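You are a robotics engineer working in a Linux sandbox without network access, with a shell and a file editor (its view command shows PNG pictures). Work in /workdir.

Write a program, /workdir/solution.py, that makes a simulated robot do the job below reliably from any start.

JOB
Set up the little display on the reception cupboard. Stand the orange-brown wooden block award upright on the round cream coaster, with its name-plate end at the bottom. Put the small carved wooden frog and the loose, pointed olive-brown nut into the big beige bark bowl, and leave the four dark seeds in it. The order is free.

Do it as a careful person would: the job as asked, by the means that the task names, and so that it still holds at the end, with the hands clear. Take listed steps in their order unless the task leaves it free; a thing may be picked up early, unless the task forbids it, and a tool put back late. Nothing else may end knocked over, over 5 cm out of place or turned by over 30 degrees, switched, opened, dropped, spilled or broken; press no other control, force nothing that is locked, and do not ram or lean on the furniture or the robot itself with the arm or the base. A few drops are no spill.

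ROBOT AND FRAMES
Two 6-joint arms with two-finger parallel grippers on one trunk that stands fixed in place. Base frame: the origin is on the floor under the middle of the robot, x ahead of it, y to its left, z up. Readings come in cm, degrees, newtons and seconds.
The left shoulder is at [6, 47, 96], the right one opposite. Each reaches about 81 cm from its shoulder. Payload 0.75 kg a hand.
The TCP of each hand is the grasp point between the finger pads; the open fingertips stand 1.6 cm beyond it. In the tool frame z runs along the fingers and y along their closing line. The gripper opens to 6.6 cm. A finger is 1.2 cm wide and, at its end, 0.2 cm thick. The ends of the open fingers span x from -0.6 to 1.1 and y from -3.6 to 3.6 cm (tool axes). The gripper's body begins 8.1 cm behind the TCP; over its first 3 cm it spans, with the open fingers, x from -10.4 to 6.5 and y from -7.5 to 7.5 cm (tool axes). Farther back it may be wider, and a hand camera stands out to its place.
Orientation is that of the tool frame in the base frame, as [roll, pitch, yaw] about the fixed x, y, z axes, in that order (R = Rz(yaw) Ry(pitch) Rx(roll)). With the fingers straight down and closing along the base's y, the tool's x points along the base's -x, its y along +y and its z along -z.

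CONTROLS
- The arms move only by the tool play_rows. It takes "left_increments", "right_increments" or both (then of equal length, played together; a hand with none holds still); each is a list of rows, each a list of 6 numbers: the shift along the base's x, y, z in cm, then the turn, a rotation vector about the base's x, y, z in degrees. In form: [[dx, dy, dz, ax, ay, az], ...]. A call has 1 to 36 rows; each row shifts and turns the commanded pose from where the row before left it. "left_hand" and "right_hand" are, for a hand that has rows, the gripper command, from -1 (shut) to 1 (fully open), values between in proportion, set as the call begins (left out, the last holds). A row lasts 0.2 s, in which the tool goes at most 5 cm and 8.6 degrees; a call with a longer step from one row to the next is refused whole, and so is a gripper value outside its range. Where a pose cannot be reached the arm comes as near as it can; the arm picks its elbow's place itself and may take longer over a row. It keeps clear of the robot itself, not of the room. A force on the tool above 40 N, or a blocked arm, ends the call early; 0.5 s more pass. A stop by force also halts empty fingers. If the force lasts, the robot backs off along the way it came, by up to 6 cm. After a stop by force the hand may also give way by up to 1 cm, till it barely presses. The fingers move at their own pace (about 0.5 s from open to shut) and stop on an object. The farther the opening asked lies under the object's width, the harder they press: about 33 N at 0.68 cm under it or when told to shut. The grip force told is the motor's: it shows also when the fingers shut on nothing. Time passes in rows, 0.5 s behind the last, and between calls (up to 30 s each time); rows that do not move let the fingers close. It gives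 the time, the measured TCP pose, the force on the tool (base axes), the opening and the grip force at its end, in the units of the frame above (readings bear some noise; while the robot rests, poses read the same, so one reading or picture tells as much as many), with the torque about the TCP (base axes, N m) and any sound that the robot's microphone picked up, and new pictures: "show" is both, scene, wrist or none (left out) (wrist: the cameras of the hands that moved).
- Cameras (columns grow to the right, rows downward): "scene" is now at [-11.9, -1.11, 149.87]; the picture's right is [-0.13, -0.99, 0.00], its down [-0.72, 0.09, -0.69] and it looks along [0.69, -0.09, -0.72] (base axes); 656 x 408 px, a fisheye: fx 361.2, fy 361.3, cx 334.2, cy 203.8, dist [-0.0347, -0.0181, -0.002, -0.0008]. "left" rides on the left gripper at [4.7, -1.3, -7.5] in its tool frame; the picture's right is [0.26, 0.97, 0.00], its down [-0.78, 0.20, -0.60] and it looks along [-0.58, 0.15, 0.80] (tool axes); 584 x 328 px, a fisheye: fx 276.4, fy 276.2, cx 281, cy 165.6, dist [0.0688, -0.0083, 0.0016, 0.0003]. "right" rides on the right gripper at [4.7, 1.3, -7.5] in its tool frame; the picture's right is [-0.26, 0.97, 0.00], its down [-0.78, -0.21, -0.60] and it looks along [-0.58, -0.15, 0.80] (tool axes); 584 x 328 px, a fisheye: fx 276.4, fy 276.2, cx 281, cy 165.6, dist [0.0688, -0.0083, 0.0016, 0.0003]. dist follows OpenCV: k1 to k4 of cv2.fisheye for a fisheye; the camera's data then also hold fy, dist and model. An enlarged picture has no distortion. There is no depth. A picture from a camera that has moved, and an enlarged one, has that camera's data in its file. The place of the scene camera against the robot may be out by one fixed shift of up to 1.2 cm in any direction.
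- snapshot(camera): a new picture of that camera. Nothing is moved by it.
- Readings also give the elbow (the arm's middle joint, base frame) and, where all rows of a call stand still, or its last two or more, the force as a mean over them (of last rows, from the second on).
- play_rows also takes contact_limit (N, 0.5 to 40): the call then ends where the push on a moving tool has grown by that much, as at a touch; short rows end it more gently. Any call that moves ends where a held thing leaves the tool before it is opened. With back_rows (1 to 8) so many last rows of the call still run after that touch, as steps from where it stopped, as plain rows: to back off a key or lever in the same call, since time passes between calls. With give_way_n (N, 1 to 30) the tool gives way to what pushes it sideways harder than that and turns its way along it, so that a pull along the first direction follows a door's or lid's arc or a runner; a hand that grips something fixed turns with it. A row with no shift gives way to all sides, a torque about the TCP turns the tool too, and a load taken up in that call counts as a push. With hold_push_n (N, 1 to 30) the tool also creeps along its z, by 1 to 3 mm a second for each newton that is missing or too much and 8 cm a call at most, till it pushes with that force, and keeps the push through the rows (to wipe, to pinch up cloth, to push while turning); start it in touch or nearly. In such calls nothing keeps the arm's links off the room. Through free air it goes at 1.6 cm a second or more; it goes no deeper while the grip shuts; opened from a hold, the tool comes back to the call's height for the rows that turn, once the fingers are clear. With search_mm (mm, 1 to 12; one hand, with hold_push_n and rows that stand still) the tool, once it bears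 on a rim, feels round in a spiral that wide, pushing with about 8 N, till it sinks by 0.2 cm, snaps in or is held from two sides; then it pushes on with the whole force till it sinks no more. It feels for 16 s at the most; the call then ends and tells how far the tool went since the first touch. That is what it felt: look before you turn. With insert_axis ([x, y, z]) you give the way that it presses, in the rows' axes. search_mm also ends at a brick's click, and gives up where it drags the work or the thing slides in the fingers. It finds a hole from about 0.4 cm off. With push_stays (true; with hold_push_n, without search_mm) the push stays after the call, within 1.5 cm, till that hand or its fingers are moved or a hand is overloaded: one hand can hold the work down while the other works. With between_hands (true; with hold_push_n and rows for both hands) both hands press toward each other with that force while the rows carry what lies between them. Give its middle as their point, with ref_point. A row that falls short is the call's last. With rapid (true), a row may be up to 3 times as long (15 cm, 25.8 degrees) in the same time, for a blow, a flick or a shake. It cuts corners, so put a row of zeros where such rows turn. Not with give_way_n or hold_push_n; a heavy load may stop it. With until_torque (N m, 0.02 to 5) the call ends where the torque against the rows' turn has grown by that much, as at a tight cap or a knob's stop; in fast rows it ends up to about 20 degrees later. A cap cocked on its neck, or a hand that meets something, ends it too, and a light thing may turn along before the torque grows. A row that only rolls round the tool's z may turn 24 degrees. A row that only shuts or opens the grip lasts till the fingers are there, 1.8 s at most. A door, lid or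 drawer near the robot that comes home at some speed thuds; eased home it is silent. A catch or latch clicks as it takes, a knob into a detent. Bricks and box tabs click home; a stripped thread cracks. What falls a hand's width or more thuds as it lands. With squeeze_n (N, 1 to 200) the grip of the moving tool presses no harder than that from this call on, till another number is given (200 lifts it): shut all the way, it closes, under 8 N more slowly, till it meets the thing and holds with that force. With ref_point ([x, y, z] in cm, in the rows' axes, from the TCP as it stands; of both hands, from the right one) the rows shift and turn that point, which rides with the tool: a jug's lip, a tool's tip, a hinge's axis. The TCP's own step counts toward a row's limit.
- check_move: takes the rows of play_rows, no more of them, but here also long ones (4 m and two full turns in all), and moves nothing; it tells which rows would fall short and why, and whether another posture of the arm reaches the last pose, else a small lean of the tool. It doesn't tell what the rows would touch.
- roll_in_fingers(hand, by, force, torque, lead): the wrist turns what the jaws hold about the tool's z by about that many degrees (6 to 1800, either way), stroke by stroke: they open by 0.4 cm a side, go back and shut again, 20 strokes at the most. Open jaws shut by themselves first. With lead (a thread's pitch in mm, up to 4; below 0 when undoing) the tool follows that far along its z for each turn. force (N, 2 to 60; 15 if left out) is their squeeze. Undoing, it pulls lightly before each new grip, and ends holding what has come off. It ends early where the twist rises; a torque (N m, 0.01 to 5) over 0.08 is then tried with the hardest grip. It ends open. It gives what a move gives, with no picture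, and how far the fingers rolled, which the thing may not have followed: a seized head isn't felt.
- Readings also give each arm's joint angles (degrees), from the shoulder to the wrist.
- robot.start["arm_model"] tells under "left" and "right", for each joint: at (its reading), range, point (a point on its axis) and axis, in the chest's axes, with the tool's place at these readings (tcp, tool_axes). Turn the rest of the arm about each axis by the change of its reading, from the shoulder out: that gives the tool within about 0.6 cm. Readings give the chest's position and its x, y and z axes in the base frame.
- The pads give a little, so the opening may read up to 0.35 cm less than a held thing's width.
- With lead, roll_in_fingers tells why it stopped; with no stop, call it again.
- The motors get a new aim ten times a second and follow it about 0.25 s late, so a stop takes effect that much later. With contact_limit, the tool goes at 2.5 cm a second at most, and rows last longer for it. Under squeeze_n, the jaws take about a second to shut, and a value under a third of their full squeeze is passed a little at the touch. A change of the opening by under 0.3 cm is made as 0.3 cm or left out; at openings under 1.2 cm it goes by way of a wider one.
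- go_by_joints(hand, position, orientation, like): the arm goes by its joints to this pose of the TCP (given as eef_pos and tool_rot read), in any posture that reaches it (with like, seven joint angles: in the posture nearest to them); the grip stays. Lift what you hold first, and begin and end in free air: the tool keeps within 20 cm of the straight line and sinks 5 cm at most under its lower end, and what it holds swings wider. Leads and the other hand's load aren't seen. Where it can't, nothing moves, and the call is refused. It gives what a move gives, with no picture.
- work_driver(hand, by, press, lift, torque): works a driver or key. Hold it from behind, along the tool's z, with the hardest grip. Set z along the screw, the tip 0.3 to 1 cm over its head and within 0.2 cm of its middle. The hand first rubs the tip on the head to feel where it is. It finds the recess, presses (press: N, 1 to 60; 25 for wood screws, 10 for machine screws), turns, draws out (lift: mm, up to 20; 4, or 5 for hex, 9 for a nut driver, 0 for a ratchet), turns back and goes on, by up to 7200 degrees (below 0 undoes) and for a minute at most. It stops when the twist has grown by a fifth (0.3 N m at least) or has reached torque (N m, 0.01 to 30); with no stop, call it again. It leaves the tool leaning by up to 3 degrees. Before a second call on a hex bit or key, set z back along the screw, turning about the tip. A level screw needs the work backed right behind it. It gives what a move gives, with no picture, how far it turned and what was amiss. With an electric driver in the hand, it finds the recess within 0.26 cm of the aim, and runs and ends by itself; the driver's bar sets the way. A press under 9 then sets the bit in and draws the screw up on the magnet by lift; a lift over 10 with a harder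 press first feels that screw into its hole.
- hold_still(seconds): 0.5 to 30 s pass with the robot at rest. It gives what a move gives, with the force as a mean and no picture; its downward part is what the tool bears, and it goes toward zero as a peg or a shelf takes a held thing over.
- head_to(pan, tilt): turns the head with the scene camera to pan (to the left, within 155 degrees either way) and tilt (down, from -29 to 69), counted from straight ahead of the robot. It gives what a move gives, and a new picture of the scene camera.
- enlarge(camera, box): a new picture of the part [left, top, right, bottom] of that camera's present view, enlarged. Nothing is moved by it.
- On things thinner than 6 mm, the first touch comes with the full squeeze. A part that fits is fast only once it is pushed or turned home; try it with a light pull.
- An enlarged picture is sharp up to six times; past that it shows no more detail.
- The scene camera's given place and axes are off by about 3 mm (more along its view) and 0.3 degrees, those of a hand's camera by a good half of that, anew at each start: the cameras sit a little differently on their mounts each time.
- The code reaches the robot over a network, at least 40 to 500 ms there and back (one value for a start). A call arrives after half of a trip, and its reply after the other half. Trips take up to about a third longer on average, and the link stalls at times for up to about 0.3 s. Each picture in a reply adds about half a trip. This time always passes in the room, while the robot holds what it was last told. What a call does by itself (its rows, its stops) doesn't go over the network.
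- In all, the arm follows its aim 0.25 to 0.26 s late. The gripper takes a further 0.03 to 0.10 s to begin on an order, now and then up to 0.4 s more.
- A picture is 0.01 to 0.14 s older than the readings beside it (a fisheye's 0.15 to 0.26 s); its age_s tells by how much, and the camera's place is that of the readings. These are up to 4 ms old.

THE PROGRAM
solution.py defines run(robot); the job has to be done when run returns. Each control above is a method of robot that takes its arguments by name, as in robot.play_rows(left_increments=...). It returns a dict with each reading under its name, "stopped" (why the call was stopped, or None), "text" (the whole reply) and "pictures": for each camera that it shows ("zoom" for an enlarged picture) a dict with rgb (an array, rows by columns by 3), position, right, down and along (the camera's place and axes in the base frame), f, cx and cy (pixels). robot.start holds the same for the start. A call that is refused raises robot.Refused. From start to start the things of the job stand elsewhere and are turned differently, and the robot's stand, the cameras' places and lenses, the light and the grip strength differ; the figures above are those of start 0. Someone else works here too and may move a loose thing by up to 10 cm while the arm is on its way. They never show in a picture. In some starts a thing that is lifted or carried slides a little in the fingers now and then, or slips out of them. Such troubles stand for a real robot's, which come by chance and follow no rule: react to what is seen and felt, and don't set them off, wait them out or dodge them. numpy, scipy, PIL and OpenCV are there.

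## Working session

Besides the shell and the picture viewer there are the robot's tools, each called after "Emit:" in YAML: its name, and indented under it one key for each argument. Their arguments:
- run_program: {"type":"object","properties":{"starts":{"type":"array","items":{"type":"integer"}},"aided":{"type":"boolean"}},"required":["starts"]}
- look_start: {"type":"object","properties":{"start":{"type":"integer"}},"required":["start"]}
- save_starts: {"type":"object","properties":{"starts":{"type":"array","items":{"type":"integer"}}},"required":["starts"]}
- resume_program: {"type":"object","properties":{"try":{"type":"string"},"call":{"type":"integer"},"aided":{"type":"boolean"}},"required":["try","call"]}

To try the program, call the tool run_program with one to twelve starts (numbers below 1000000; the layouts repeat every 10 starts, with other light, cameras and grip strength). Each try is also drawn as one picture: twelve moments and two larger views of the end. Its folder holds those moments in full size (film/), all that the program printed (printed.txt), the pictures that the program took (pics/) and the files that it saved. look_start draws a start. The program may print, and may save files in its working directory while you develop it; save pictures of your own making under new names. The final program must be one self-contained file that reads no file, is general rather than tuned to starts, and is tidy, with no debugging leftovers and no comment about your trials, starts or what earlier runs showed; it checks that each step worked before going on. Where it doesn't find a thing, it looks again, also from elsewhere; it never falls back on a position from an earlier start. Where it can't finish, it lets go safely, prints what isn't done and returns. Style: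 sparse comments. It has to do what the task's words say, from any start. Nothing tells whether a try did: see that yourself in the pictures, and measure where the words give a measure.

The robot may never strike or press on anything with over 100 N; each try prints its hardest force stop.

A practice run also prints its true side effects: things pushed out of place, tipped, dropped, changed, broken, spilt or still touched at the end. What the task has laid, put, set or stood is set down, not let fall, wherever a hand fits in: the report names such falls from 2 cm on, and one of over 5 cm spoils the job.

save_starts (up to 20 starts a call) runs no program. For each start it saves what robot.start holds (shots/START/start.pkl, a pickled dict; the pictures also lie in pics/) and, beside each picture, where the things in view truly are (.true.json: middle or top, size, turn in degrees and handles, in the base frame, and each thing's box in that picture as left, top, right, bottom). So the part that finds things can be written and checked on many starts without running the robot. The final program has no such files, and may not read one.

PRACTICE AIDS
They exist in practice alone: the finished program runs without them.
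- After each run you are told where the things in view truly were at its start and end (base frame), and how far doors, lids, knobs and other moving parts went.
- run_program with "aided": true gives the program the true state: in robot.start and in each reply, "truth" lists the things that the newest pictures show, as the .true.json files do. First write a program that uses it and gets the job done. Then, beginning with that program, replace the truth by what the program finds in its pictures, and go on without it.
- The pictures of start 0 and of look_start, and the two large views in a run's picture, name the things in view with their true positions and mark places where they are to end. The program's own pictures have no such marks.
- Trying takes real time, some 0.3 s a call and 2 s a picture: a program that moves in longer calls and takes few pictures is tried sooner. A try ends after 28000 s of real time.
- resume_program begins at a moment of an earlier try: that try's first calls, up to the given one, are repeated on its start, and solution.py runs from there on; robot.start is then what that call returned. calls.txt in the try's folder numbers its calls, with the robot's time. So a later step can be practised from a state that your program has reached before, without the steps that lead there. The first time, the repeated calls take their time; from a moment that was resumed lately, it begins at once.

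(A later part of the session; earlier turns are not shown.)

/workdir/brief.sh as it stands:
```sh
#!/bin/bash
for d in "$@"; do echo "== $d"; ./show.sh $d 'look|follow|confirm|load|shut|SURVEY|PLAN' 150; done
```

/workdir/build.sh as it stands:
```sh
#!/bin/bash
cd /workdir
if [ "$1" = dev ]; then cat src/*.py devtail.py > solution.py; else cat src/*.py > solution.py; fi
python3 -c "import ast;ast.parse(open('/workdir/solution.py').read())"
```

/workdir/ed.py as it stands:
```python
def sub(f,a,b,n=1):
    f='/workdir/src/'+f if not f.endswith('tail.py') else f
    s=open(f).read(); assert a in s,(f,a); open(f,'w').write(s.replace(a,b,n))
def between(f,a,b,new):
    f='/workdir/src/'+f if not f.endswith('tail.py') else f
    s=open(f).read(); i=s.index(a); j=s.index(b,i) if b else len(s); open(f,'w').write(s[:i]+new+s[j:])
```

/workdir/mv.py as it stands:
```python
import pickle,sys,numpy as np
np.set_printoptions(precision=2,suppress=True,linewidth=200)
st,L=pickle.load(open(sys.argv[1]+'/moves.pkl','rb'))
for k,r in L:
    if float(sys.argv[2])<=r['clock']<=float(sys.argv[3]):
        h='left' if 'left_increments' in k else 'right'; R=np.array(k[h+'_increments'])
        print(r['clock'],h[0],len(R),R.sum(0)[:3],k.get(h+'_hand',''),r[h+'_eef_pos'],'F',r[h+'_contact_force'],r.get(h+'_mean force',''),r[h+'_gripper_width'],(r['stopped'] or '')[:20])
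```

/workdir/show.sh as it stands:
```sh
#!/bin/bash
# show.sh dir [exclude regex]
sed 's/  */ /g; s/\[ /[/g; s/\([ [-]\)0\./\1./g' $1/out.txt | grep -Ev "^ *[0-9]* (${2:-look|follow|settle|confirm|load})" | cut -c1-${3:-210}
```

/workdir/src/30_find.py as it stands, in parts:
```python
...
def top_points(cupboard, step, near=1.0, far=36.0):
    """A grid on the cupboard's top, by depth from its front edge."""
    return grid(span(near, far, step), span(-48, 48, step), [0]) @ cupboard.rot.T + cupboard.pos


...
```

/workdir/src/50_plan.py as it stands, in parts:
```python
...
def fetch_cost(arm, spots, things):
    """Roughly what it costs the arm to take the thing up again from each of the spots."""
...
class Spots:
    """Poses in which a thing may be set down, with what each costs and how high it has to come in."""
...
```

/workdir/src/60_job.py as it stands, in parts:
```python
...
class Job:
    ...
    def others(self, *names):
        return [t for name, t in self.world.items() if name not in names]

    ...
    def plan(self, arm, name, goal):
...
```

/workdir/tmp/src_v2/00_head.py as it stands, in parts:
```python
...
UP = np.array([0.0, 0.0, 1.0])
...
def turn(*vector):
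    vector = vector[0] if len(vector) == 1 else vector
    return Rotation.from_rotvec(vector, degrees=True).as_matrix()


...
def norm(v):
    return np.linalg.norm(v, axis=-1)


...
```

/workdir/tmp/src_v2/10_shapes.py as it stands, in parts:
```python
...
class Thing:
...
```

Emit:
run_program:
  starts: [30,37,23,0,7,31,33,38]
  aided: true

```text
start 30: the program ran to its end; ended at 378 s after 212 calls; force stops 0; side effects: none; picture: runs/018_start30/film.png
truly, at the start (base frame, cm): gum block award middle [49.7, 2.5, 76.2], turned -140.0 degrees; coaster middle [49.2, 26.3, 70.2], turned -100.0 degrees; wooden frog middle [43.9, -26.0, 72.5], turned 128.0 degrees; paperbark bowl middle [57.2, -13.8, 73.9], turned -135.0 degrees; bunya nut middle [57.2, 19.0, 71.2], turned -95.0 degrees; black bean seed middle [54.0, -10.6, 72.5], turned 75.0 degrees; black bean seed middle [54.0, -17.0, 72.5], turned -135.0 degrees; black bean seed middle [60.4, -10.6, 72.5], turned 5.0 degrees; black bean seed middle [60.4, -17.0, 72.5], turned -65.0 degrees
truly, at the end (base frame, cm): gum block award middle [49.3, 25.8, 76.7], turned -142.0 degrees; coaster middle [49.3, 26.3, 70.2], turned -100.0 degrees; wooden frog middle [57.6, -20.3, 73.7], turned 141.0 degrees; paperbark bowl middle [57.2, -13.8, 73.9], turned -135.0 degrees; bunya nut middle [56.6, -5.7, 72.4], turned 154.0 degrees
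truly, parts that move: map cupboard door turns from 0 (shut) to 100 (open) degrees: 0 at the start, 0 to 0 on the way, 0 at the end; leaflet cupboard door turns from 0 (shut) to 100 (open) degrees: 0 at the start, 0 to 0 on the way, 0 at the end; screen standby key slides from 0 (shut) to 3 (open) mm: -0 at the start, -0 to -0 on the way, -0 at the end; screen next key slides from 0 (shut) to 3 (open) mm: -0 at the start, -0 to -0 on the way, -0 at the end

start 37: the program ran to its end; ended at 282 s after 167 calls; force stops 0; side effects: none; picture: runs/018_start37/film.png
truly, at the start (base frame, cm): gum block award middle [44.2, 6.2, 76.2], turned 65.0 degrees; coaster middle [39.5, 13.9, 70.2], turned -52.0 degrees; wooden frog middle [41.6, -33.3, 72.5], turned 36.0 degrees; paperbark bowl middle [53.6, -17.3, 73.9], turned -135.0 degrees; bunya nut middle [55.6, 7.0, 71.2], turned 11.0 degrees; black bean seed middle [50.5, -20.5, 72.5], turned -135.0 degrees; black bean seed middle [50.5, -14.1, 72.5], turned 75.0 degrees; black bean seed middle [56.8, -20.5, 72.5], turned -65.0 degrees; black bean seed middle [56.8, -14.2, 72.5], turned 5.0 degrees
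truly, at the end (base frame, cm): gum block award middle [39.8, 14.1, 76.7], turned 66.0 degrees; coaster middle [39.5, 13.9, 70.2], turned -52.0 degrees; wooden frog middle [47.2, -17.4, 73.7], turned 84.0 degrees; paperbark bowl middle [53.6, -17.3, 73.9], turned -135.0 degrees; bunya nut middle [53.2, -24.0, 72.4], turned 0.0 degrees
truly, parts that move: leaflet cupboard door turns from 0 (shut) to 100 (open) degrees: 0 at the start, 0 to 0 on the way, 0 at the end; screen standby key slides from 0 (shut) to 3 (open) mm: -0 at the start, -0 to -0 on the way, -0 at the end; screen next key slides from 0 (shut) to 3 (open) mm: -0 at the start, -0 to -0 on the way, -0 at the end

start 23: the program ran to its end; ended at 326 s after 204 calls; force stops 2, the hardest at 40 N; side effects: none; picture: runs/018_start23/film.png
truly, at the start (base frame, cm): gum block award middle [42.5, -2.2, 76.2], turned 29.0 degrees; coaster middle [45.9, 26.7, 70.2], turned -127.0 degrees; wooden frog middle [41.7, -31.3, 72.5], turned -94.0 degrees; paperbark bowl middle [53.6, -17.3, 73.9], turned -135.0 degrees; bunya nut middle [48.9, 11.3, 71.2], turned -77.0 degrees; black bean seed middle [50.5, -14.1, 72.5], turned 75.0 degrees; black bean seed middle [50.4, -20.5, 72.5], turned -135.0 degrees; black bean seed middle [56.8, -14.2, 72.5], turned 5.0 degrees; black bean seed middle [56.8, -20.5, 72.5], turned -65.0 degrees
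truly, at the end (base frame, cm): gum block award middle [46.2, 26.4, 76.7], turned 27.0 degrees; coaster middle [45.9, 26.6, 70.2], turned -127.0 degrees; wooden frog middle [53.5, -23.6, 73.7], turned -83.0 degrees; paperbark bowl middle [53.6, -17.3, 73.9], turned -135.0 degrees; bunya nut middle [46.6, -16.0, 72.4], turned -89.0 degrees
truly, parts that move: map cupboard door turns from 0 (shut) to 100 (open) degrees: 0 at the start, 0 to 0 on the way, 0 at the end; leaflet cupboard door turns from 0 (shut) to 100 (open) degrees: 0 at the start, 0 to 0 on the way, 0 at the end; screen standby key slides from 0 (shut) to 3 (open) mm: -0 at the start, -0 to -0 on the way, -0 at the end; screen next key slides from 0 (shut) to 3 (open) mm: -0 at the start, -0 to -0 on the way, -0 at the end

start 0: the program ran to its end; ended at 488 s after 271 calls; force stops 0; side effects: none; picture: runs/018_start0/film.png
truly, at the start (base frame, cm): gum block award middle [49.7, 2.5, 76.2], turned -140.0 degrees; coaster middle [49.2, 26.3, 70.2], turned -100.0 degrees; wooden frog middle [43.9, -26.0, 72.5], turned 128.0 degrees; paperbark bowl middle [57.2, -13.8, 73.9], turned -135.0 degrees; bunya nut middle [57.2, 19.0, 71.2], turned -95.0 degrees; black bean seed middle [54.0, -10.6, 72.5], turned 75.0 degrees; black bean seed middle [54.0, -17.0, 72.5], turned -135.0 degrees; black bean seed middle [60.4, -10.6, 72.5], turned 5.0 degrees; black bean seed middle [60.4, -17.0, 72.5], turned -65.0 degrees
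truly, at the end (base frame, cm): gum block award middle [49.3, 26.3, 76.7], turned -133.0 degrees; coaster middle [49.3, 26.3, 70.2], turned -100.0 degrees; wooden frog middle [50.9, -14.1, 73.7], turned 91.0 degrees; paperbark bowl middle [57.3, -13.9, 73.9], turned -135.0 degrees; bunya nut middle [56.1, -6.2, 72.4], turned -47.0 degrees
truly, parts that move: screen standby key slides from 0 (shut) to 3 (open) mm: -0 at the start, -0 to -0 on the way, -0 at the end; screen next key slides from 0 (shut) to 3 (open) mm: -0 at the start, -0 to -0 on the way, -0 at the end; map cupboard door turns from 0 (shut) to 100 (open) degrees: 0 at the start, 0 to 0 on the way, 0 at the end; leaflet cupboard door turns from 0 (shut) to 100 (open) degrees: 0 at the start, 0 to 0 on the way, 0 at the end

start 7: the program ran to its end; ended at 341 s after 186 calls; force stops 0; side effects: none; picture: runs/018_start7/film.png
truly, at the start (base frame, cm): gum block award middle [44.2, 6.2, 76.2], turned 65.0 degrees; coaster middle [39.5, 13.9, 70.2], turned -52.0 degrees; wooden frog middle [41.6, -33.3, 72.5], turned 36.0 degrees; paperbark bowl middle [53.6, -17.3, 73.9], turned -135.0 degrees; bunya nut middle [55.6, 7.0, 71.2], turned 11.0 degrees; black bean seed middle [50.5, -20.5, 72.5], turned -135.0 degrees; black bean seed middle [50.5, -14.1, 72.5], turned 75.0 degrees; black bean seed middle [56.8, -20.5, 72.5], turned -65.0 degrees; black bean seed middle [56.8, -14.2, 72.5], turned 5.0 degrees
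truly, at the end (base frame, cm): gum block award middle [40.0, 14.3, 76.7], turned 65.0 degrees; coaster middle [39.5, 13.9, 70.2], turned -52.0 degrees; wooden frog middle [47.3, -17.6, 73.7], turned -180.0 degrees; paperbark bowl middle [53.6, -17.3, 73.9], turned -135.0 degrees; bunya nut middle [54.3, -25.2, 72.4], turned 11.0 degrees
truly, parts that move: screen standby key slides from 0 (shut) to 3 (open) mm: -0 at the start, -0 to -0 on the way, -0 at the end; screen next key slides from 0 (shut) to 3 (open) mm: -0 at the start, -0 to -0 on the way, -0 at the end; leaflet cupboard door turns from 0 (shut) to 100 (open) degrees: 0 at the start, 0 to 0 on the way, 0 at the end

start 31: the program ran to its end; ended at 286 s after 165 calls; force stops 0; side effects: none; picture: runs/018_start31/film.png
truly, at the start (base frame, cm): gum block award middle [42.1, -0.8, 76.2], turned -147.0 degrees; coaster middle [38.5, 20.4, 70.2], turned -169.0 degrees; wooden frog middle [44.4, -34.9, 72.5], turned -135.0 degrees; paperbark bowl middle [53.6, -17.3, 73.9], turned -135.0 degrees; bunya nut middle [44.0, 29.5, 71.2], turned 107.0 degrees; black bean seed middle [50.5, -14.1, 72.5], turned 75.0 degrees; black bean seed middle [50.4, -20.5, 72.5], turned -135.0 degrees; black bean seed middle [56.8, -14.2, 72.5], turned 5.0 degrees; black bean seed middle [56.8, -20.5, 72.5], turned -65.0 degrees
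truly, at the end (base frame, cm): gum block award middle [38.8, 20.5, 76.7], turned -147.0 degrees; coaster middle [38.6, 20.3, 70.2], turned -169.0 degrees; wooden frog middle [53.5, -23.8, 73.7], turned -87.0 degrees; paperbark bowl middle [53.4, -17.3, 73.9], turned -134.0 degrees; bunya nut middle [53.2, -9.4, 72.4], turned 176.0 degrees
truly, parts that move: map cupboard door turns from 0 (shut) to 100 (open) degrees: 0 at the start, 0 to 0 on the way, 0 at the end; leaflet cupboard door turns from 0 (shut) to 100 (open) degrees: 0 at the start, 0 to 0 on the way, 0 at the end; screen standby key slides from 0 (shut) to 3 (open) mm: -0 at the start, -0 to -0 on the way, -0 at the end; screen next key slides from 0 (shut) to 3 (open) mm: -0 at the start, -0 to -0 on the way, -0 at the end

start 33: the program ran to its end; ended at 294 s after 178 calls; force stops 0; side effects: none; picture: runs/018_start33/film.png
truly, at the start (base frame, cm): gum block award middle [42.5, -2.2, 76.2], turned 29.0 degrees; coaster middle [45.9, 26.7, 70.2], turned -127.0 degrees; wooden frog middle [41.7, -31.3, 72.5], turned -94.0 degrees; paperbark bowl middle [53.6, -17.3, 73.9], turned -135.0 degrees; bunya nut middle [48.9, 11.3, 71.2], turned -77.0 degrees; black bean seed middle [50.4, -20.5, 72.5], turned -135.0 degrees; black bean seed middle [50.5, -14.1, 72.5], turned 75.0 degrees; black bean seed middle [56.8, -20.5, 72.5], turned -65.0 degrees; black bean seed middle [56.8, -14.2, 72.5], turned 5.0 degrees; screen standby key middle [66.6, -44.4, 81.8], slid to -0.0 (shut 0.0, open 0.3)
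truly, at the end (base frame, cm): gum block award middle [45.8, 26.8, 76.7], turned 28.0 degrees; coaster middle [45.9, 26.6, 70.2], turned -127.0 degrees; wooden frog middle [53.9, -24.1, 73.7], turned 2.0 degrees; paperbark bowl middle [53.6, -17.1, 73.9], turned -136.0 degrees; bunya nut middle [46.0, -15.3, 72.4], turned -112.0 degrees
truly, parts that move: screen standby key slides from 0 (shut) to 3 (open) mm: -0 at the start, -0 to -0 on the way, -0 at the end; map cupboard door turns from 0 (shut) to 100 (open) degrees: 0 at the start, 0 to 0 on the way, 0 at the end; leaflet cupboard door turns from 0 (shut) to 100 (open) degrees: 0 at the start, 0 to 0 on the way, 0 at the end; screen next key slides from 0 (shut) to 3 (open) mm: -0 at the start, -0 to -0 on the way, -0 at the end

start 38: the program ran to its end; ended at 269 s after 164 calls; force stops 0; side effects: none; picture: runs/018_start38/film.png
truly, at the start (base frame, cm): gum block award middle [47.9, 5.1, 76.2], turned 55.0 degrees; coaster middle [45.5, 19.9, 70.2], turned -93.0 degrees; wooden frog middle [47.9, -38.5, 72.5], turned -135.0 degrees; paperbark bowl middle [57.2, -20.9, 73.9], turned -135.0 degrees; bunya nut middle [58.0, 9.9, 71.2], turned -70.0 degrees; black bean seed middle [54.0, -17.7, 72.5], turned 75.0 degrees; black bean seed middle [54.0, -24.0, 72.5], turned -135.0 degrees; black bean seed middle [60.4, -17.7, 72.5], turned 5.0 degrees; black bean seed middle [60.4, -24.1, 72.5], turned -65.0 degrees
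truly, at the end (base frame, cm): gum block award middle [45.3, 20.3, 76.7], turned 55.0 degrees; coaster middle [45.5, 19.9, 70.2], turned -93.0 degrees; wooden frog middle [57.2, -27.4, 73.7], turned -87.0 degrees; paperbark bowl middle [57.2, -20.9, 73.9], turned -135.0 degrees; bunya nut middle [49.7, -19.8, 72.4], turned -88.0 degrees
truly, parts that move: map cupboard door turns from 0 (shut) to 100 (open) degrees: 0 at the start, 0 to 0 on the way, 0 at the end; leaflet cupboard door turns from 0 (shut) to 100 (open) degrees: 0 at the start, 0 to 0 on the way, 0 at the end; screen standby key slides from 0 (shut) to 3 (open) mm: -0 at the start, -0 to -0 on the way, -0 at the end; screen next key slides from 0 (shut) to 3 (open) mm: -0 at the start, -0 to -0 on the way, -0 at the end
```

```bash
cd /workdir && ./brief.sh runs/018_* | grep -v "lower\|WEAK nut" | cut -c1-150
```

```text
== runs/018_start0
 23 SLID award d [1.3 -. 1.7] [. 1.5 .1] w 3.94 at [47.6 3.5 76.4] sc0.83 true [47.6, 4.4, 76.3] 0
 96 SLID award d [.1 -.1 1.2] [.3 -.1 -. ] w 3.94 at [45. 7.8 76.8] sc0.78 true [44.8, 8.3, 77.0] 1
 99 SLID award d [.8 -. 3.4] [.2 3.9 -.2] w 3.98 at [44.5 11. 75.9] sc0.58 true [44.4, 11.4, 76.3] 2
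245 settle [. . .9] -> [.3 .1 .3] .5 calls 2
271 END clock 487 cpu 91
== runs/018_start23
 22 STOP 39.0 stopped in row 3 (left hand): the force on the tool passed its limit at 40 N (the readings
 22 the left arm was stopped: stopped in row 3 (left hand): the force on the tool passed its limit at 40 N (the readings are from after the stop); the
 23 STOP 40.4 stopped in row 4 (left hand): the force on the tool passed its limit at 40 N (the readings
 23 the left arm was stopped: stopped in row 4 (left hand): the force on the tool passed its limit at 40 N (the readings are from after the stop); the
139 SLID nut d [. -.2 -.6] [7.1 .3 . ] w 2.65 at [40.2 -.3 73.9] sc0.68 true [40.4, -2.2, 73.3] 0
204 END clock 325 cpu 61
== runs/018_start30
212 END clock 377 cpu 88
== runs/018_start31
165 END clock 286 cpu 54
== runs/018_start33
 19 SLID award d [.6 .1 1.8] [-. -1.3 -.1] w 4.04 at [42. -2.2 76.1] sc0.69 true [42.2, -2.1, 76.3] 2
155 SLID frog d [-. -. .6] [.1 1.5 -.3] w 2.31 at [53. -23.9 80.8] sc0.41 true [53.7, -24.0, 80.5] 4
178 END clock 293 cpu 57
== runs/018_start37
 17 settle [.1 .1 .7] -> [-.2 .2 -.4] .8 calls 2
134 settle [.6 .3 3.9] -> [-.4 -.2 -.2] .6 calls 4
167 END clock 282 cpu 70
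== runs/018_start38
 16 settle [.1 .1 .9] -> [-.3 .2 -.5] .8 calls 2
 24 SLID award d [.2 -. -1.3] [-.1 .2 .6] w 4.02 at [45.5 12.5 79.9] sc0.77 true [46.0, 12.4, 78.7] 2
 26 SLID award d [-.2 . 1.5] [-. . .] w 4.02 at [45. 13.4 77.3] sc0.77 true [45.6, 13.5, 77.6] 3
 57 settle [-2.1 -.4 3.2] -> [.1 -.2 .3] .5 calls 4
164 END clock 268 cpu 45
== runs/018_start7
 93 SHOVE nut [56.8 7.2 71.2] y-99 s0.73 from [56.7 11.4 72.6] to [55.6 5. 72.6] z [.5 -.1 -.8]
 95 SHOVE nut [56.8 7.3 71.2] y-95 s0.77 from [56.6 11.4 72.6] to [55.5 5. 72.6] z [.5 -.1 -.8]
186 END clock 341 cpu 80
```

```bash
cd /workdir && ./show.sh runs/018_start23 "look|confirm" 150 | awk '$1<=62' | grep -v "load award"; python3 mv.py runs/018_start23 30 48; echo; ./show.sh runs/018_start7 "look|confirm|load|follow|settle|shut" 200 | awk '$1<=110' ; echo; ./show.sh runs/018_start0 "look|confirm|load|follow|settle|shut" 130 | awk '$1<=170'
```

```text
 5 SURVEY t=8 cupboard [34.5 . 70. ] y6 s0.91 | bowl [52.9 -15.6 73.9] y-0 s0.84 | award [42. -.5 76.3] y29 s0.82 | coaster [45.4 28.5 70.3] y0 s0.98 
 5 PLAN left award coaster c0.8 g0.7 lean-8 tilt-6 o6.6 [45.4 28.5 76.8]
 7 follow l 3.5 err [. .4 -1.5] [1.3 1. -.1] dq [.3 1.3 .6 .3 -.3 .3]
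 18 shut 4.08 hand moved [-. .1 -.2]
 19 follow l .9 err [-.1 .2 -1.1] [1.5 .9 .2] dq [-. 2.2 -2.5 -.1 2. .4]
 22 STOP 39.0 stopped in row 3 (left hand): the force on the tool passed its limit at 40 N (the readings
 22 the left arm was stopped: stopped in row 3 (left hand): the force on the tool passed its limit at 40 N (the readings are from after the stop); the
 23 STOP 40.4 stopped in row 4 (left hand): the force on the tool passed its limit at 40 N (the readings
 23 the left arm was stopped: stopped in row 4 (left hand): the force on the tool passed its limit at 40 N (the readings are from after the stop); the
 36 lower [.2 -.1 -1. ] calls 4 base z 69.92
 42 follow l 3.5 err [.2 -.3 1.4] [-1.9 .1 1.2] dq [.8 .7 -3.2 -1.9 2.6 -.6]
 44 SURVEY t=70 award [39.6 5. 76.3] y26 s0.77 seeds 4 [('b', .84), ('a', .77), ('a', .65), ('c', .98), ('f', .71), ('n', .92)]
 44 PLAN left award coaster c0.1 g0.0 lean-8 tilt0 o6.6 [45.4 28.5 76.8]
 46 follow l 3.5 err [-.1 .3 -1.5] [2.1 1. -.5] dq [. 1.7 -.1 -.1 .5 .7]
 54 shut 3.97 hand moved [. . -.]
 55 follow l .9 err [-.1 .3 -.9] [1.1 .6 .3] dq [. 1.1 -.2 .1 .5 -.3]
30.4 l 3 [-0.03  0.11 -0.27]  [42.26, -1.84, 80.18] F [-18.3, 29.6, 0.8]  6.59 
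31.6 l 3 [-0.02 -0.72  2.44]  [42.3, -2.06, 80.41] F [8.5, -12.9, -5.0]  6.59 
32.8 l 3 [ 0.05  0.92 -3.47]  [42.38, -1.88, 79.55] F [4.5, -7.8, 4.7]  6.59 
34.5 l 2 [0. 0. 0.] -1.0 [42.37, -1.82, 79.39] F [7.7, -14.2, 7.4] [6.8, -12.74, 6.86] 4.08 
36.2 l 6 [ 0.22 -0.31  4.66]  [42.16, -1.47, 80.36] F [-5.0, 6.6, -11.0]  4.08 
37.6 l 4 [-0.03  0.04  1.1 ]  [42.1, -1.45, 81.23] F [4.4, -7.6, -10.7]  4.08 
39.0 l 9 [-1.03  3.61 -0.1 ]  [42.19, -1.23, 81.74] F [-19.0, 30.7, -3.1]  4.08 stopped in row 3 (le
40.4 l 8 [-0.67  3.59  0.97]  [41.73, -0.12, 80.32] F [-18.7, 29.1, -1.8]  4.08 stopped in row 4 (le
41.8 l 4 [ 0.25 -0.25  2.55]  [41.81, -0.21, 80.78] F [4.4, -5.4, -9.2]  4.08 
43.0 l 3 [0.02 0.07 0.62]  [41.69, 0.02, 80.96] F [-5.2, 8.9, -11.2]  4.08 
44.0 l 2 [-0.    0.03  0.43]  [41.68, 0.09, 81.07] F [-3.3, 5.1, -11.0]  4.08 
46.5 l 8 [-1.88  3.5  -0.73]  [40.03, 3.47, 81.2] F [14.9, -23.1, -8.6]  4.0 

 5 SURVEY t=9 cupboard [35.9 -. 70. ] y5 s0.91 | bowl [54.3 -17. 73.9] y-0 s0.88 | award [45.2 6.5 76.2] y67 s0.81 | coaster [40.6 14.4 70.2] y0 s0.98 | frog [42.1 -32.7 72.5] y33 s0.63 | nut [56.8 7.
 5 PLAN left award coaster c0.2 g0.0 lean8 tilt0 o6.6 [40.6 14.4 76.7]
 36 lower [.2 .1 -.7] calls 3 base z 70.68
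 44 SURVEY t=70 seeds 4 [('b', .89), ('a', .81), ('c', .6), ('f', .64), ('n', .83), ('n', .0)]
 44 PLAN right frog bowl c1.4 g0.0 lean0 tilt0 o5.1 [54.3 -23.5 73.7]
 85 lower [.1 .1 -.8] calls 3 base z 71.16
 93 SURVEY t=159 seeds 4 [('b', .9), ('a', .81), ('c', .53), ('n', .85), ('n', .0)]
 93 SHOVE nut [56.8 7.2 71.2] y-99 s0.73 from [56.7 11.4 72.6] to [55.6 5. 72.6] z [.5 -.1 -.8]
 95 SHOVE nut [56.8 7.3 71.2] y-95 s0.77 from [56.6 11.4 72.6] to [55.5 5. 72.6] z [.5 -.1 -.8]
107 SURVEY t=188 nut [55.5 1.6 71.2] y-102 s0.93 seeds 4 [('b', .9), ('a', .81), ('c', .5)]
107 PLAN left nut right c5.3 g4.4 lean-40 tilt5 o6.0 [42.4 -4.9 71.2]

 5 SURVEY t=8 cupboard [38.9 . 70. ] y6 s0.79 | bowl [57.1 -14.6 73.9] y-0 s0.74 | award [49.9 1.7 76.2] y39 s0.79 | coaster [49.3
 5 PLAN right award left c1.0 g0.7 lean-32 tilt0 o6.6 [44.1 7.6 76.3]
 23 SLID award d [1.3 -. 1.7] [. 1.5 .1] w 3.94 at [47.6 3.5 76.4] sc0.83 true [47.6, 4.4, 76.3] 0
 36 lower [-. . -.1] calls 2 base z 70.83
 44 SURVEY t=75 seeds 4 [('b', .64), ('a', .72), ('c', .97), ('f', .72), ('n', .85)]
 44 PLAN left nut left c1.7 g1.2 lean-24 tilt0 o5.4 [53.3 38.8 71.2]
 75 lower [.2 .1 -.4] calls 3 base z 70.24
 83 SURVEY t=148 seeds 4 [('b', .63), ('a', .72), ('c', .98), ('f', .7), ('n', .79)]
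 83 PLAN left award coaster c0.1 g0.0 lean0 tilt0 o6.6 [49.3 25.7 76.8]
 96 SLID award d [.1 -.1 1.2] [.3 -.1 -. ] w 3.94 at [45. 7.8 76.8] sc0.78 true [44.8, 8.3, 77.0] 1
 99 SLID award d [.8 -. 3.4] [.2 3.9 -.2] w 3.98 at [44.5 11. 75.9] sc0.58 true [44.4, 11.4, 76.3] 2
109 lower [.2 -. -.7] calls 3 base z 70.19
117 SURVEY t=205 seeds 4 [('b', .61), ('a', .73), ('c', .97), ('f', .72), ('n', .8)]
117 PLAN left award coaster c0.1 g0.0 lean0 tilt0 o6.6 [49.3 25.7 76.8]
146 lower [.2 -.1 -.9] calls 4 base z 70.55
154 SURVEY t=261 seeds 4 [('b', .57), ('a', .79), ('c', .52), ('f', .71), ('n', .8)]
154 PLAN left nut right c2.3 g0.0 lean0 tilt0 o5.4 [44.4 5.1 71.2]
```

```bash
cd /workdir && python3 - <<'E'
from ed import *
between('60_job.py',"        places = top_points(self.world['cupboard'], 2.5, 6, 20)","    def plan(self","""        places, later = top_points(self.world['cupboard'], 2.5, 6, 20), things
        barred = np.maximum(norm(places - arm.shoulder), norm(places - goal.shoulder)) > 75
        if 'coaster' in self.world:
            coaster = self.world['coaster']
            barred |= norm(places - coaster.pos) < 10
            if thing.kind != 'award' and 'award' in self.world:
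                lane = np.linspace(coaster.pos, self.world['award'].pos, 12)
                barred |= norm((places[:, None] - lane)[..., :2]).min(1) < 7.5
                later = self.others(thing.kind, 'award') + [Thing('award', coaster.pos + UP * 6.5, turn(0, 0, yaw))
                                                            for yaw in (0, 90)]
        nearest = np.lexsort([norm(places - thing.pos), barred])[:np.clip((~barred).sum(), 1, 80)]
        spots = Spots(thing, places[nearest], 20, things, 1.5)
        spots.cost += 2.0 * (norm(spots.pos[:, None] - self.clutter).min(1, initial=99) < 5)
        spots.cost += fetch_cost(goal, spots, later) + 0.02 * norm(spots.pos - thing.pos)
        return spots

""")
E
./build.sh dev; cat brief.sh
```

```text
#!/bin/bash
for d in "$@"; do echo "== $d"; ./show.sh $d 'look|follow|confirm|load|shut|SURVEY|PLAN' 150; done
```

Emit:
run_program:
  starts: [40,41,42,43,44,45,46,47,48,49,52,57]
  aided: true

```text
start 40: the simulator could not run this start; take another

start 41: the program ran to its end; ended at 294 s after 167 calls; force stops 0; side effects: none; picture: runs/019_start41/film.png
truly, at the start (base frame, cm): gum block award middle [42.1, -0.8, 76.2], turned -147.0 degrees; coaster middle [38.5, 20.4, 70.2], turned -169.0 degrees; wooden frog middle [44.4, -34.9, 72.5], turned -135.0 degrees; paperbark bowl middle [53.6, -17.3, 73.9], turned -135.0 degrees; bunya nut middle [44.0, 29.5, 71.2], turned 107.0 degrees; black bean seed middle [50.5, -14.1, 72.5], turned 75.0 degrees; black bean seed middle [50.4, -20.5, 72.5], turned -135.0 degrees; black bean seed middle [56.8, -14.2, 72.5], turned 5.0 degrees; black bean seed middle [56.8, -20.5, 72.5], turned -65.0 degrees
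truly, at the end (base frame, cm): gum block award middle [38.2, 21.2, 76.7], turned -147.0 degrees; coaster middle [38.6, 20.4, 70.2], turned -169.0 degrees; wooden frog middle [53.6, -23.7, 73.7], turned -87.0 degrees; paperbark bowl middle [53.6, -17.3, 73.9], turned -135.0 degrees; bunya nut middle [52.6, -9.5, 72.4], turned 170.0 degrees
truly, parts that move: map cupboard door turns from 0 (shut) to 100 (open) degrees: 0 at the start, 0 to 0 on the way, 0 at the end; leaflet cupboard door turns from 0 (shut) to 100 (open) degrees: 0 at the start, 0 to 0 on the way, 0 at the end; screen standby key slides from 0 (shut) to 3 (open) mm: -0 at the start, -0 to -0 on the way, -0 at the end; screen next key slides from 0 (shut) to 3 (open) mm: -0 at the start, -0 to -0 on the way, -0 at the end

start 42: the simulator could not run this start; take another

start 43: the program did not end by itself; ended at 43 s after 22 calls; force stops 0; side effects: gum block award is still touched; picture: runs/019_start43/film.png
truly, at the start (base frame, cm): gum block award middle [42.5, -2.2, 76.2], turned 29.0 degrees; coaster middle [45.9, 26.7, 70.2], turned -127.0 degrees; wooden frog middle [41.7, -31.3, 72.5], turned -94.0 degrees; paperbark bowl middle [53.6, -17.3, 73.9], turned -135.0 degrees; bunya nut middle [48.9, 11.3, 71.2], turned -77.0 degrees; black bean seed middle [50.5, -14.1, 72.5], turned 75.0 degrees; black bean seed middle [50.5, -20.5, 72.5], turned -135.0 degrees; black bean seed middle [56.8, -14.2, 72.5], turned 5.0 degrees; black bean seed middle [56.8, -20.5, 72.5], turned -65.0 degrees
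truly, at the end (base frame, cm): gum block award middle [41.3, 1.5, 78.8], turned 29.0 degrees; coaster middle [45.9, 26.7, 70.2], turned -127.0 degrees; wooden frog middle [41.7, -31.3, 72.5], turned -94.0 degrees; paperbark bowl middle [53.6, -17.3, 73.9], turned -135.0 degrees; bunya nut middle [48.9, 11.3, 71.2], turned -77.0 degrees; black bean seed middle [50.5, -14.1, 72.5], turned 75.0 degrees; black bean seed middle [56.8, -14.2, 72.5], turned 5.0 degrees; black bean seed middle [50.5, -20.5, 72.5], turned -135.0 degrees; black bean seed middle [56.8, -20.5, 72.5], turned -65.0 degrees; business card middle [60.2, 40.0, 70.1], turned -85.0 degrees

start 44: the program ran to its end; ended at 430 s after 207 calls; force stops 0; side effects: none; picture: runs/019_start44/film.png
truly, at the start (base frame, cm): gum block award middle [43.1, -0.8, 76.2], turned 93.0 degrees; coaster middle [43.2, 23.1, 70.2], turned -65.0 degrees; wooden frog middle [44.4, -34.9, 72.5], turned -135.0 degrees; paperbark bowl middle [53.6, -17.3, 73.9], turned -135.0 degrees; bunya nut middle [49.9, 14.2, 71.2], turned -57.0 degrees; black bean seed middle [50.5, -20.5, 72.5], turned -135.0 degrees; black bean seed middle [50.5, -14.1, 72.5], turned 75.0 degrees; black bean seed middle [56.8, -20.5, 72.5], turned -65.0 degrees; black bean seed middle [56.8, -14.2, 72.5], turned 5.0 degrees
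truly, at the end (base frame, cm): gum block award middle [43.5, 23.0, 76.7], turned 92.0 degrees; coaster middle [43.2, 23.1, 70.2], turned -65.0 degrees; wooden frog middle [53.8, -23.7, 73.7], turned -87.0 degrees; paperbark bowl middle [53.6, -17.4, 73.9], turned -135.0 degrees; bunya nut middle [52.4, -9.0, 72.4], turned -51.0 degrees
truly, parts that move: map cupboard door turns from 0 (shut) to 100 (open) degrees: 0 at the start, 0 to 0 on the way, 0 at the end; leaflet cupboard door turns from 0 (shut) to 100 (open) degrees: 0 at the start, 0 to 0 on the way, 0 at the end; screen standby key slides from 0 (shut) to 3 (open) mm: -0 at the start, -0 to -0 on the way, -0 at the end; screen next key slides from 0 (shut) to 3 (open) mm: -0 at the start, -0 to -0 on the way, -0 at the end

start 45: the program ran to its end; ended at 440 s after 162 calls; force stops 0; side effects: none; picture: runs/019_start45/film.png
truly, at the start (base frame, cm): gum block award middle [46.3, 3.2, 76.2], turned 117.0 degrees; coaster middle [47.5, 23.5, 70.2], turned -159.0 degrees; wooden frog middle [44.0, -30.1, 72.5], turned -44.0 degrees; paperbark bowl middle [57.2, -20.9, 73.9], turned -135.0 degrees; bunya nut middle [53.6, 6.8, 71.2], turned -100.0 degrees; black bean seed middle [54.0, -24.0, 72.5], turned -135.0 degrees; black bean seed middle [54.0, -17.7, 72.5], turned 75.0 degrees; black bean seed middle [60.4, -24.1, 72.5], turned -65.0 degrees; black bean seed middle [60.4, -17.7, 72.5], turned 5.0 degrees
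truly, at the end (base frame, cm): gum block award middle [47.5, 23.3, 76.7], turned 117.0 degrees; coaster middle [47.6, 23.5, 70.2], turned -159.0 degrees; wooden frog middle [58.4, -27.6, 73.7], turned -41.0 degrees; paperbark bowl middle [57.2, -20.9, 73.9], turned -135.0 degrees; bunya nut middle [50.2, -19.3, 72.4], turned -86.0 degrees
truly, parts that move: map cupboard door turns from 0 (shut) to 100 (open) degrees: 0 at the start, 0 to 0 on the way, 0 at the end; leaflet cupboard door turns from 0 (shut) to 100 (open) degrees: 0 at the start, 0 to 0 on the way, 0 at the end; screen standby key slides from 0 (shut) to 3 (open) mm: -0 at the start, -0 to -0 on the way, -0 at the end; screen next key slides from 0 (shut) to 3 (open) mm: -0 at the start, -0 to -0 on the way, -0 at the end

start 46: the program ran to its end; ended at 378 s after 162 calls; force stops 0; side effects: none; picture: runs/019_start46/film.png
truly, at the start (base frame, cm): gum block award middle [37.8, 2.3, 76.2], turned 52.0 degrees; coaster middle [40.0, 21.2, 70.2], turned -132.0 degrees; wooden frog middle [44.4, -34.9, 72.5], turned -135.0 degrees; paperbark bowl middle [53.6, -17.3, 73.9], turned -135.0 degrees; bunya nut middle [51.5, 9.2, 71.2], turned 21.0 degrees; black bean seed middle [50.5, -14.1, 72.5], turned 75.0 degrees; black bean seed middle [50.4, -20.5, 72.5], turned -135.0 degrees; black bean seed middle [56.8, -14.2, 72.5], turned 5.0 degrees; black bean seed middle [56.8, -20.5, 72.5], turned -65.0 degrees
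truly, at the end (base frame, cm): gum block award middle [40.1, 20.9, 76.7], turned 52.0 degrees; coaster middle [40.1, 21.1, 70.2], turned -132.0 degrees; wooden frog middle [47.0, -17.3, 73.7], turned 177.0 degrees; paperbark bowl middle [53.6, -17.4, 73.9], turned -135.0 degrees; bunya nut middle [53.9, -24.4, 72.4], turned 5.0 degrees
truly, parts that move: map cupboard door turns from 0 (shut) to 100 (open) degrees: 0 at the start, 0 to 0 on the way, 0 at the end; leaflet cupboard door turns from 0 (shut) to 100 (open) degrees: 0 at the start, 0 to 0 on the way, 0 at the end; screen standby key slides from 0 (shut) to 3 (open) mm: -0 at the start, -0 to -0 on the way, -0 at the end; screen next key slides from 0 (shut) to 3 (open) mm: -0 at the start, -0 to -0 on the way, -0 at the end

start 47: the program ran to its end; ended at 447 s after 187 calls; force stops 0; side effects: none; picture: runs/019_start47/film.png
truly, at the start (base frame, cm): gum block award middle [44.2, 6.2, 76.2], turned 65.0 degrees; coaster middle [39.5, 13.9, 70.2], turned -52.0 degrees; wooden frog middle [41.6, -33.3, 72.5], turned 36.0 degrees; paperbark bowl middle [53.6, -17.3, 73.9], turned -135.0 degrees; bunya nut middle [55.6, 6.9, 71.2], turned 11.0 degrees; black bean seed middle [50.4, -20.5, 72.5], turned -135.0 degrees; black bean seed middle [50.5, -14.1, 72.5], turned 75.0 degrees; black bean seed middle [56.8, -20.5, 72.5], turned -65.0 degrees; black bean seed middle [56.8, -14.2, 72.5], turned 5.0 degrees
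truly, at the end (base frame, cm): gum block award middle [40.0, 14.1, 76.7], turned 64.0 degrees; coaster middle [39.6, 13.9, 70.2], turned -52.0 degrees; wooden frog middle [47.6, -17.5, 73.7], turned -179.0 degrees; paperbark bowl middle [52.2, -17.7, 73.9], turned -134.0 degrees; bunya nut middle [42.8, -7.4, 71.3], turned 50.0 degrees
truly, parts that move: screen standby key slides from 0 (shut) to 3 (open) mm: -0 at the start, -0 to -0 on the way, -0 at the end; screen next key slides from 0 (shut) to 3 (open) mm: -0 at the start, -0 to -0 on the way, -0 at the end; leaflet cupboard door turns from 0 (shut) to 100 (open) degrees: 0 at the start, 0 to 0 on the way, 0 at the end

start 48: the program ran to its end; ended at 391 s after 168 calls; force stops 0; side effects: none; picture: runs/019_start48/film.png
truly, at the start (base frame, cm): gum block award middle [47.9, 5.1, 76.2], turned 55.0 degrees; coaster middle [45.5, 19.9, 70.2], turned -93.0 degrees; wooden frog middle [47.9, -38.5, 72.5], turned -135.0 degrees; paperbark bowl middle [57.2, -20.9, 73.9], turned -135.0 degrees; bunya nut middle [58.0, 9.9, 71.2], turned -70.0 degrees
truly, at the end (base frame, cm): gum block award middle [45.2, 19.9, 76.7], turned 54.0 degrees; coaster middle [45.6, 19.9, 70.2], turned -93.0 degrees; wooden frog middle [51.1, -20.5, 73.7], turned 177.0 degrees; paperbark bowl middle [57.2, -20.9, 73.9], turned -135.0 degrees; bunya nut middle [56.7, -13.5, 72.4], turned 178.0 degrees
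truly, parts that move: map cupboard door turns from 0 (shut) to 100 (open) degrees: 0 at the start, 0 to 0 on the way, 0 at the end; leaflet cupboard door turns from 0 (shut) to 100 (open) degrees: 0 at the start, 0 to 0 on the way, 0 at the end; screen standby key slides from 0 (shut) to 3 (open) mm: -0 at the start, -0 to -0 on the way, -0 at the end; screen next key slides from 0 (shut) to 3 (open) mm: -0 at the start, -0 to -0 on the way, -0 at the end

start 49: the program ran to its end; ended at 352 s after 159 calls; force stops 0; side effects: none; picture: runs/019_start49/film.png
truly, at the start (base frame, cm): gum block award middle [48.7, 8.0, 76.2], turned -7.0 degrees; coaster middle [44.8, 28.9, 70.2], turned 13.0 degrees; wooden frog middle [51.5, -34.9, 72.5], turned -135.0 degrees; paperbark bowl middle [60.7, -17.3, 73.9], turned -135.0 degrees; bunya nut middle [60.8, 11.8, 71.2], turned 27.0 degrees; black bean seed middle [57.5, -14.1, 72.5], turned 75.0 degrees; black bean seed middle [57.5, -20.5, 72.5], turned -135.0 degrees; black bean seed middle [63.9, -14.2, 72.5], turned 5.0 degrees
truly, at the end (base frame, cm): gum block award middle [44.7, 29.1, 76.7], turned -7.0 degrees; coaster middle [44.9, 28.9, 70.2], turned 13.0 degrees; wooden frog middle [54.4, -17.5, 73.7], turned -87.0 degrees; paperbark bowl middle [60.8, -17.5, 73.9], turned -135.0 degrees; bunya nut middle [59.2, -10.1, 72.4], turned -62.0 degrees
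truly, parts that move: map cupboard door turns from 0 (shut) to 100 (open) degrees: 0 at the start, 0 to 0 on the way, 0 at the end; leaflet cupboard door turns from 0 (shut) to 100 (open) degrees: 0 at the start, 0 to 0 on the way, 0 at the end; screen standby key slides from 0 (shut) to 3 (open) mm: -0 at the start, -0 to -0 on the way, -0 at the end; screen next key slides from 0 (shut) to 3 (open) mm: -0 at the start, -0 to -0 on the way, -0 at the end

start 52: the program ran to its end; ended at 492 s after 221 calls; force stops 0; side effects: none; picture: runs/019_start52/film.png
truly, at the start (base frame, cm): gum block award middle [42.9, 4.0, 76.2], turned 2.0 degrees; coaster middle [44.1, 26.7, 70.2], turned -21.0 degrees; wooden frog middle [44.4, -34.9, 72.5], turned -135.0 degrees; paperbark bowl middle [53.6, -17.3, 73.9], turned -135.0 degrees; bunya nut middle [55.7, 22.4, 71.2], turned 50.0 degrees; black bean seed middle [50.5, -14.1, 72.5], turned 75.0 degrees; black bean seed middle [50.5, -20.5, 72.5], turned -135.0 degrees; black bean seed middle [56.8, -14.2, 72.5], turned 5.0 degrees; black bean seed middle [56.8, -20.5, 72.5], turned -65.0 degrees
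truly, at the end (base frame, cm): gum block award middle [45.8, 33.2, 76.7], turned 2.0 degrees; coaster middle [45.8, 33.1, 70.2], turned -20.0 degrees; wooden frog middle [53.7, -23.9, 73.7], turned -86.0 degrees; paperbark bowl middle [53.7, -17.3, 73.9], turned -135.0 degrees; bunya nut middle [52.6, -9.3, 72.4], turned -176.0 degrees
truly, parts that move: map cupboard door turns from 0 (shut) to 100 (open) degrees: 0 at the start, 0 to 0 on the way, 0 at the end; leaflet cupboard door turns from 0 (shut) to 100 (open) degrees: 0 at the start, 0 to 0 on the way, 0 at the end; screen standby key slides from 0 (shut) to 3 (open) mm: -0 at the start, -0 to -0 on the way, -0 at the end; screen next key slides from 0 (shut) to 3 (open) mm: -0 at the start, -0 to -0 on the way, -0 at the end

start 57: the program ran to its end; ended at 438 s after 154 calls; force stops 0; side effects: none; picture: runs/019_start57/film.png
truly, at the start (base frame, cm): gum block award middle [44.2, 6.2, 76.2], turned 65.0 degrees; coaster middle [39.5, 13.9, 70.2], turned -52.0 degrees; wooden frog middle [41.6, -33.3, 72.5], turned 36.0 degrees; paperbark bowl middle [53.6, -17.3, 73.9], turned -135.0 degrees; bunya nut middle [55.6, 6.9, 71.2], turned 11.0 degrees; black bean seed middle [50.4, -20.5, 72.5], turned -135.0 degrees; black bean seed middle [56.8, -20.5, 72.5], turned -65.0 degrees; black bean seed middle [50.5, -14.1, 72.5], turned 75.0 degrees; black bean seed middle [56.8, -14.2, 72.5], turned 5.0 degrees; screen standby key middle [66.6, -44.4, 81.8], slid to -0.0 (shut 0.0, open 0.3); document folder middle [56.4, -50.6, 70.6], turned -87.0 degrees
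truly, at the end (base frame, cm): gum block award middle [39.7, 14.1, 76.7], turned 65.0 degrees; coaster middle [39.5, 13.8, 70.2], turned -51.0 degrees; wooden frog middle [47.2, -17.4, 73.7], turned -85.0 degrees; paperbark bowl middle [53.7, -17.3, 73.9], turned -135.0 degrees; bunya nut middle [52.9, -24.9, 72.4], turned 5.0 degrees
truly, parts that move: screen standby key slides from 0 (shut) to 3 (open) mm: -0 at the start, -0 to -0 on the way, -0 at the end; leaflet cupboard door turns from 0 (shut) to 100 (open) degrees: 0 at the start, 0 to 0 on the way, 0 at the end; screen next key slides from 0 (shut) to 3 (open) mm: -0 at the start, -0 to -0 on the way, -0 at the end
```

```bash
cd /workdir; ./brief.sh runs/019_* | grep -v "lower\|WEAK nut\|SLID nut\|settle" | cut -c1-140
```

```text
== runs/019_start40
== runs/019_start41
167 END clock 293 cpu 95
== runs/019_start42
== runs/019_start43
== runs/019_start44
207 END clock 428 cpu 104
== runs/019_start45
162 END clock 437 cpu 87
== runs/019_start46
162 END clock 376 cpu 103
== runs/019_start47
 68 SLID frog d [.2 . -.8] [.1 -1.2 .3] w 2.3 at [54.4 -24.1 83.1] sc0.54 true [53.7, -24.7, 81.6] 2
 79 the right hand ended 1.1 cm off its aim
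 81 SLID frog d [1. -. -.5] [-.2 -3.1 -.1] w 2.3 at [45.7 -18.6 79.5] sc0.60 true [45.6, -18.8, 77.9] 19
101 SHOVE nut [56.5 6.8 71.2] y-98 s0.70 from [56.4 10.9 72.6] to [55.3 4.5 72.6] z [.5 -.1 -.8]
103 SHOVE nut [56.6 6.8 71.2] y-96 s0.79 from [56.4 10.9 72.6] to [55.3 4.5 72.6] z [.5 -.1 -.8]
142 STOP 289.4 stopped in row 5 (left hand): the held thing left the tool; the commanded pose is now the 
142 the nut slipped out of the fingers
150 the nut is not where it was seen
156 the nut is not where it was seen
162 the nut is not where it was seen
168 the nut is not where it was seen
174 the nut is not where it was seen
180 the nut is not where it was seen
186 the nut is not where it was seen
187 not done: nut
187 END clock 447 cpu 154
== runs/019_start48
 22 SLID award d [-.1 .1 2. ] [.2 .9 -. ] w 4.03 at [47.2 4.3 75.9] sc0.71 true [47.8, 5.1, 76.3] 2
168 END clock 390 cpu 97
== runs/019_start49
159 END clock 352 cpu 89
== runs/019_start52
221 END clock 490 cpu 144
== runs/019_start57
154 END clock 436 cpu 105
```

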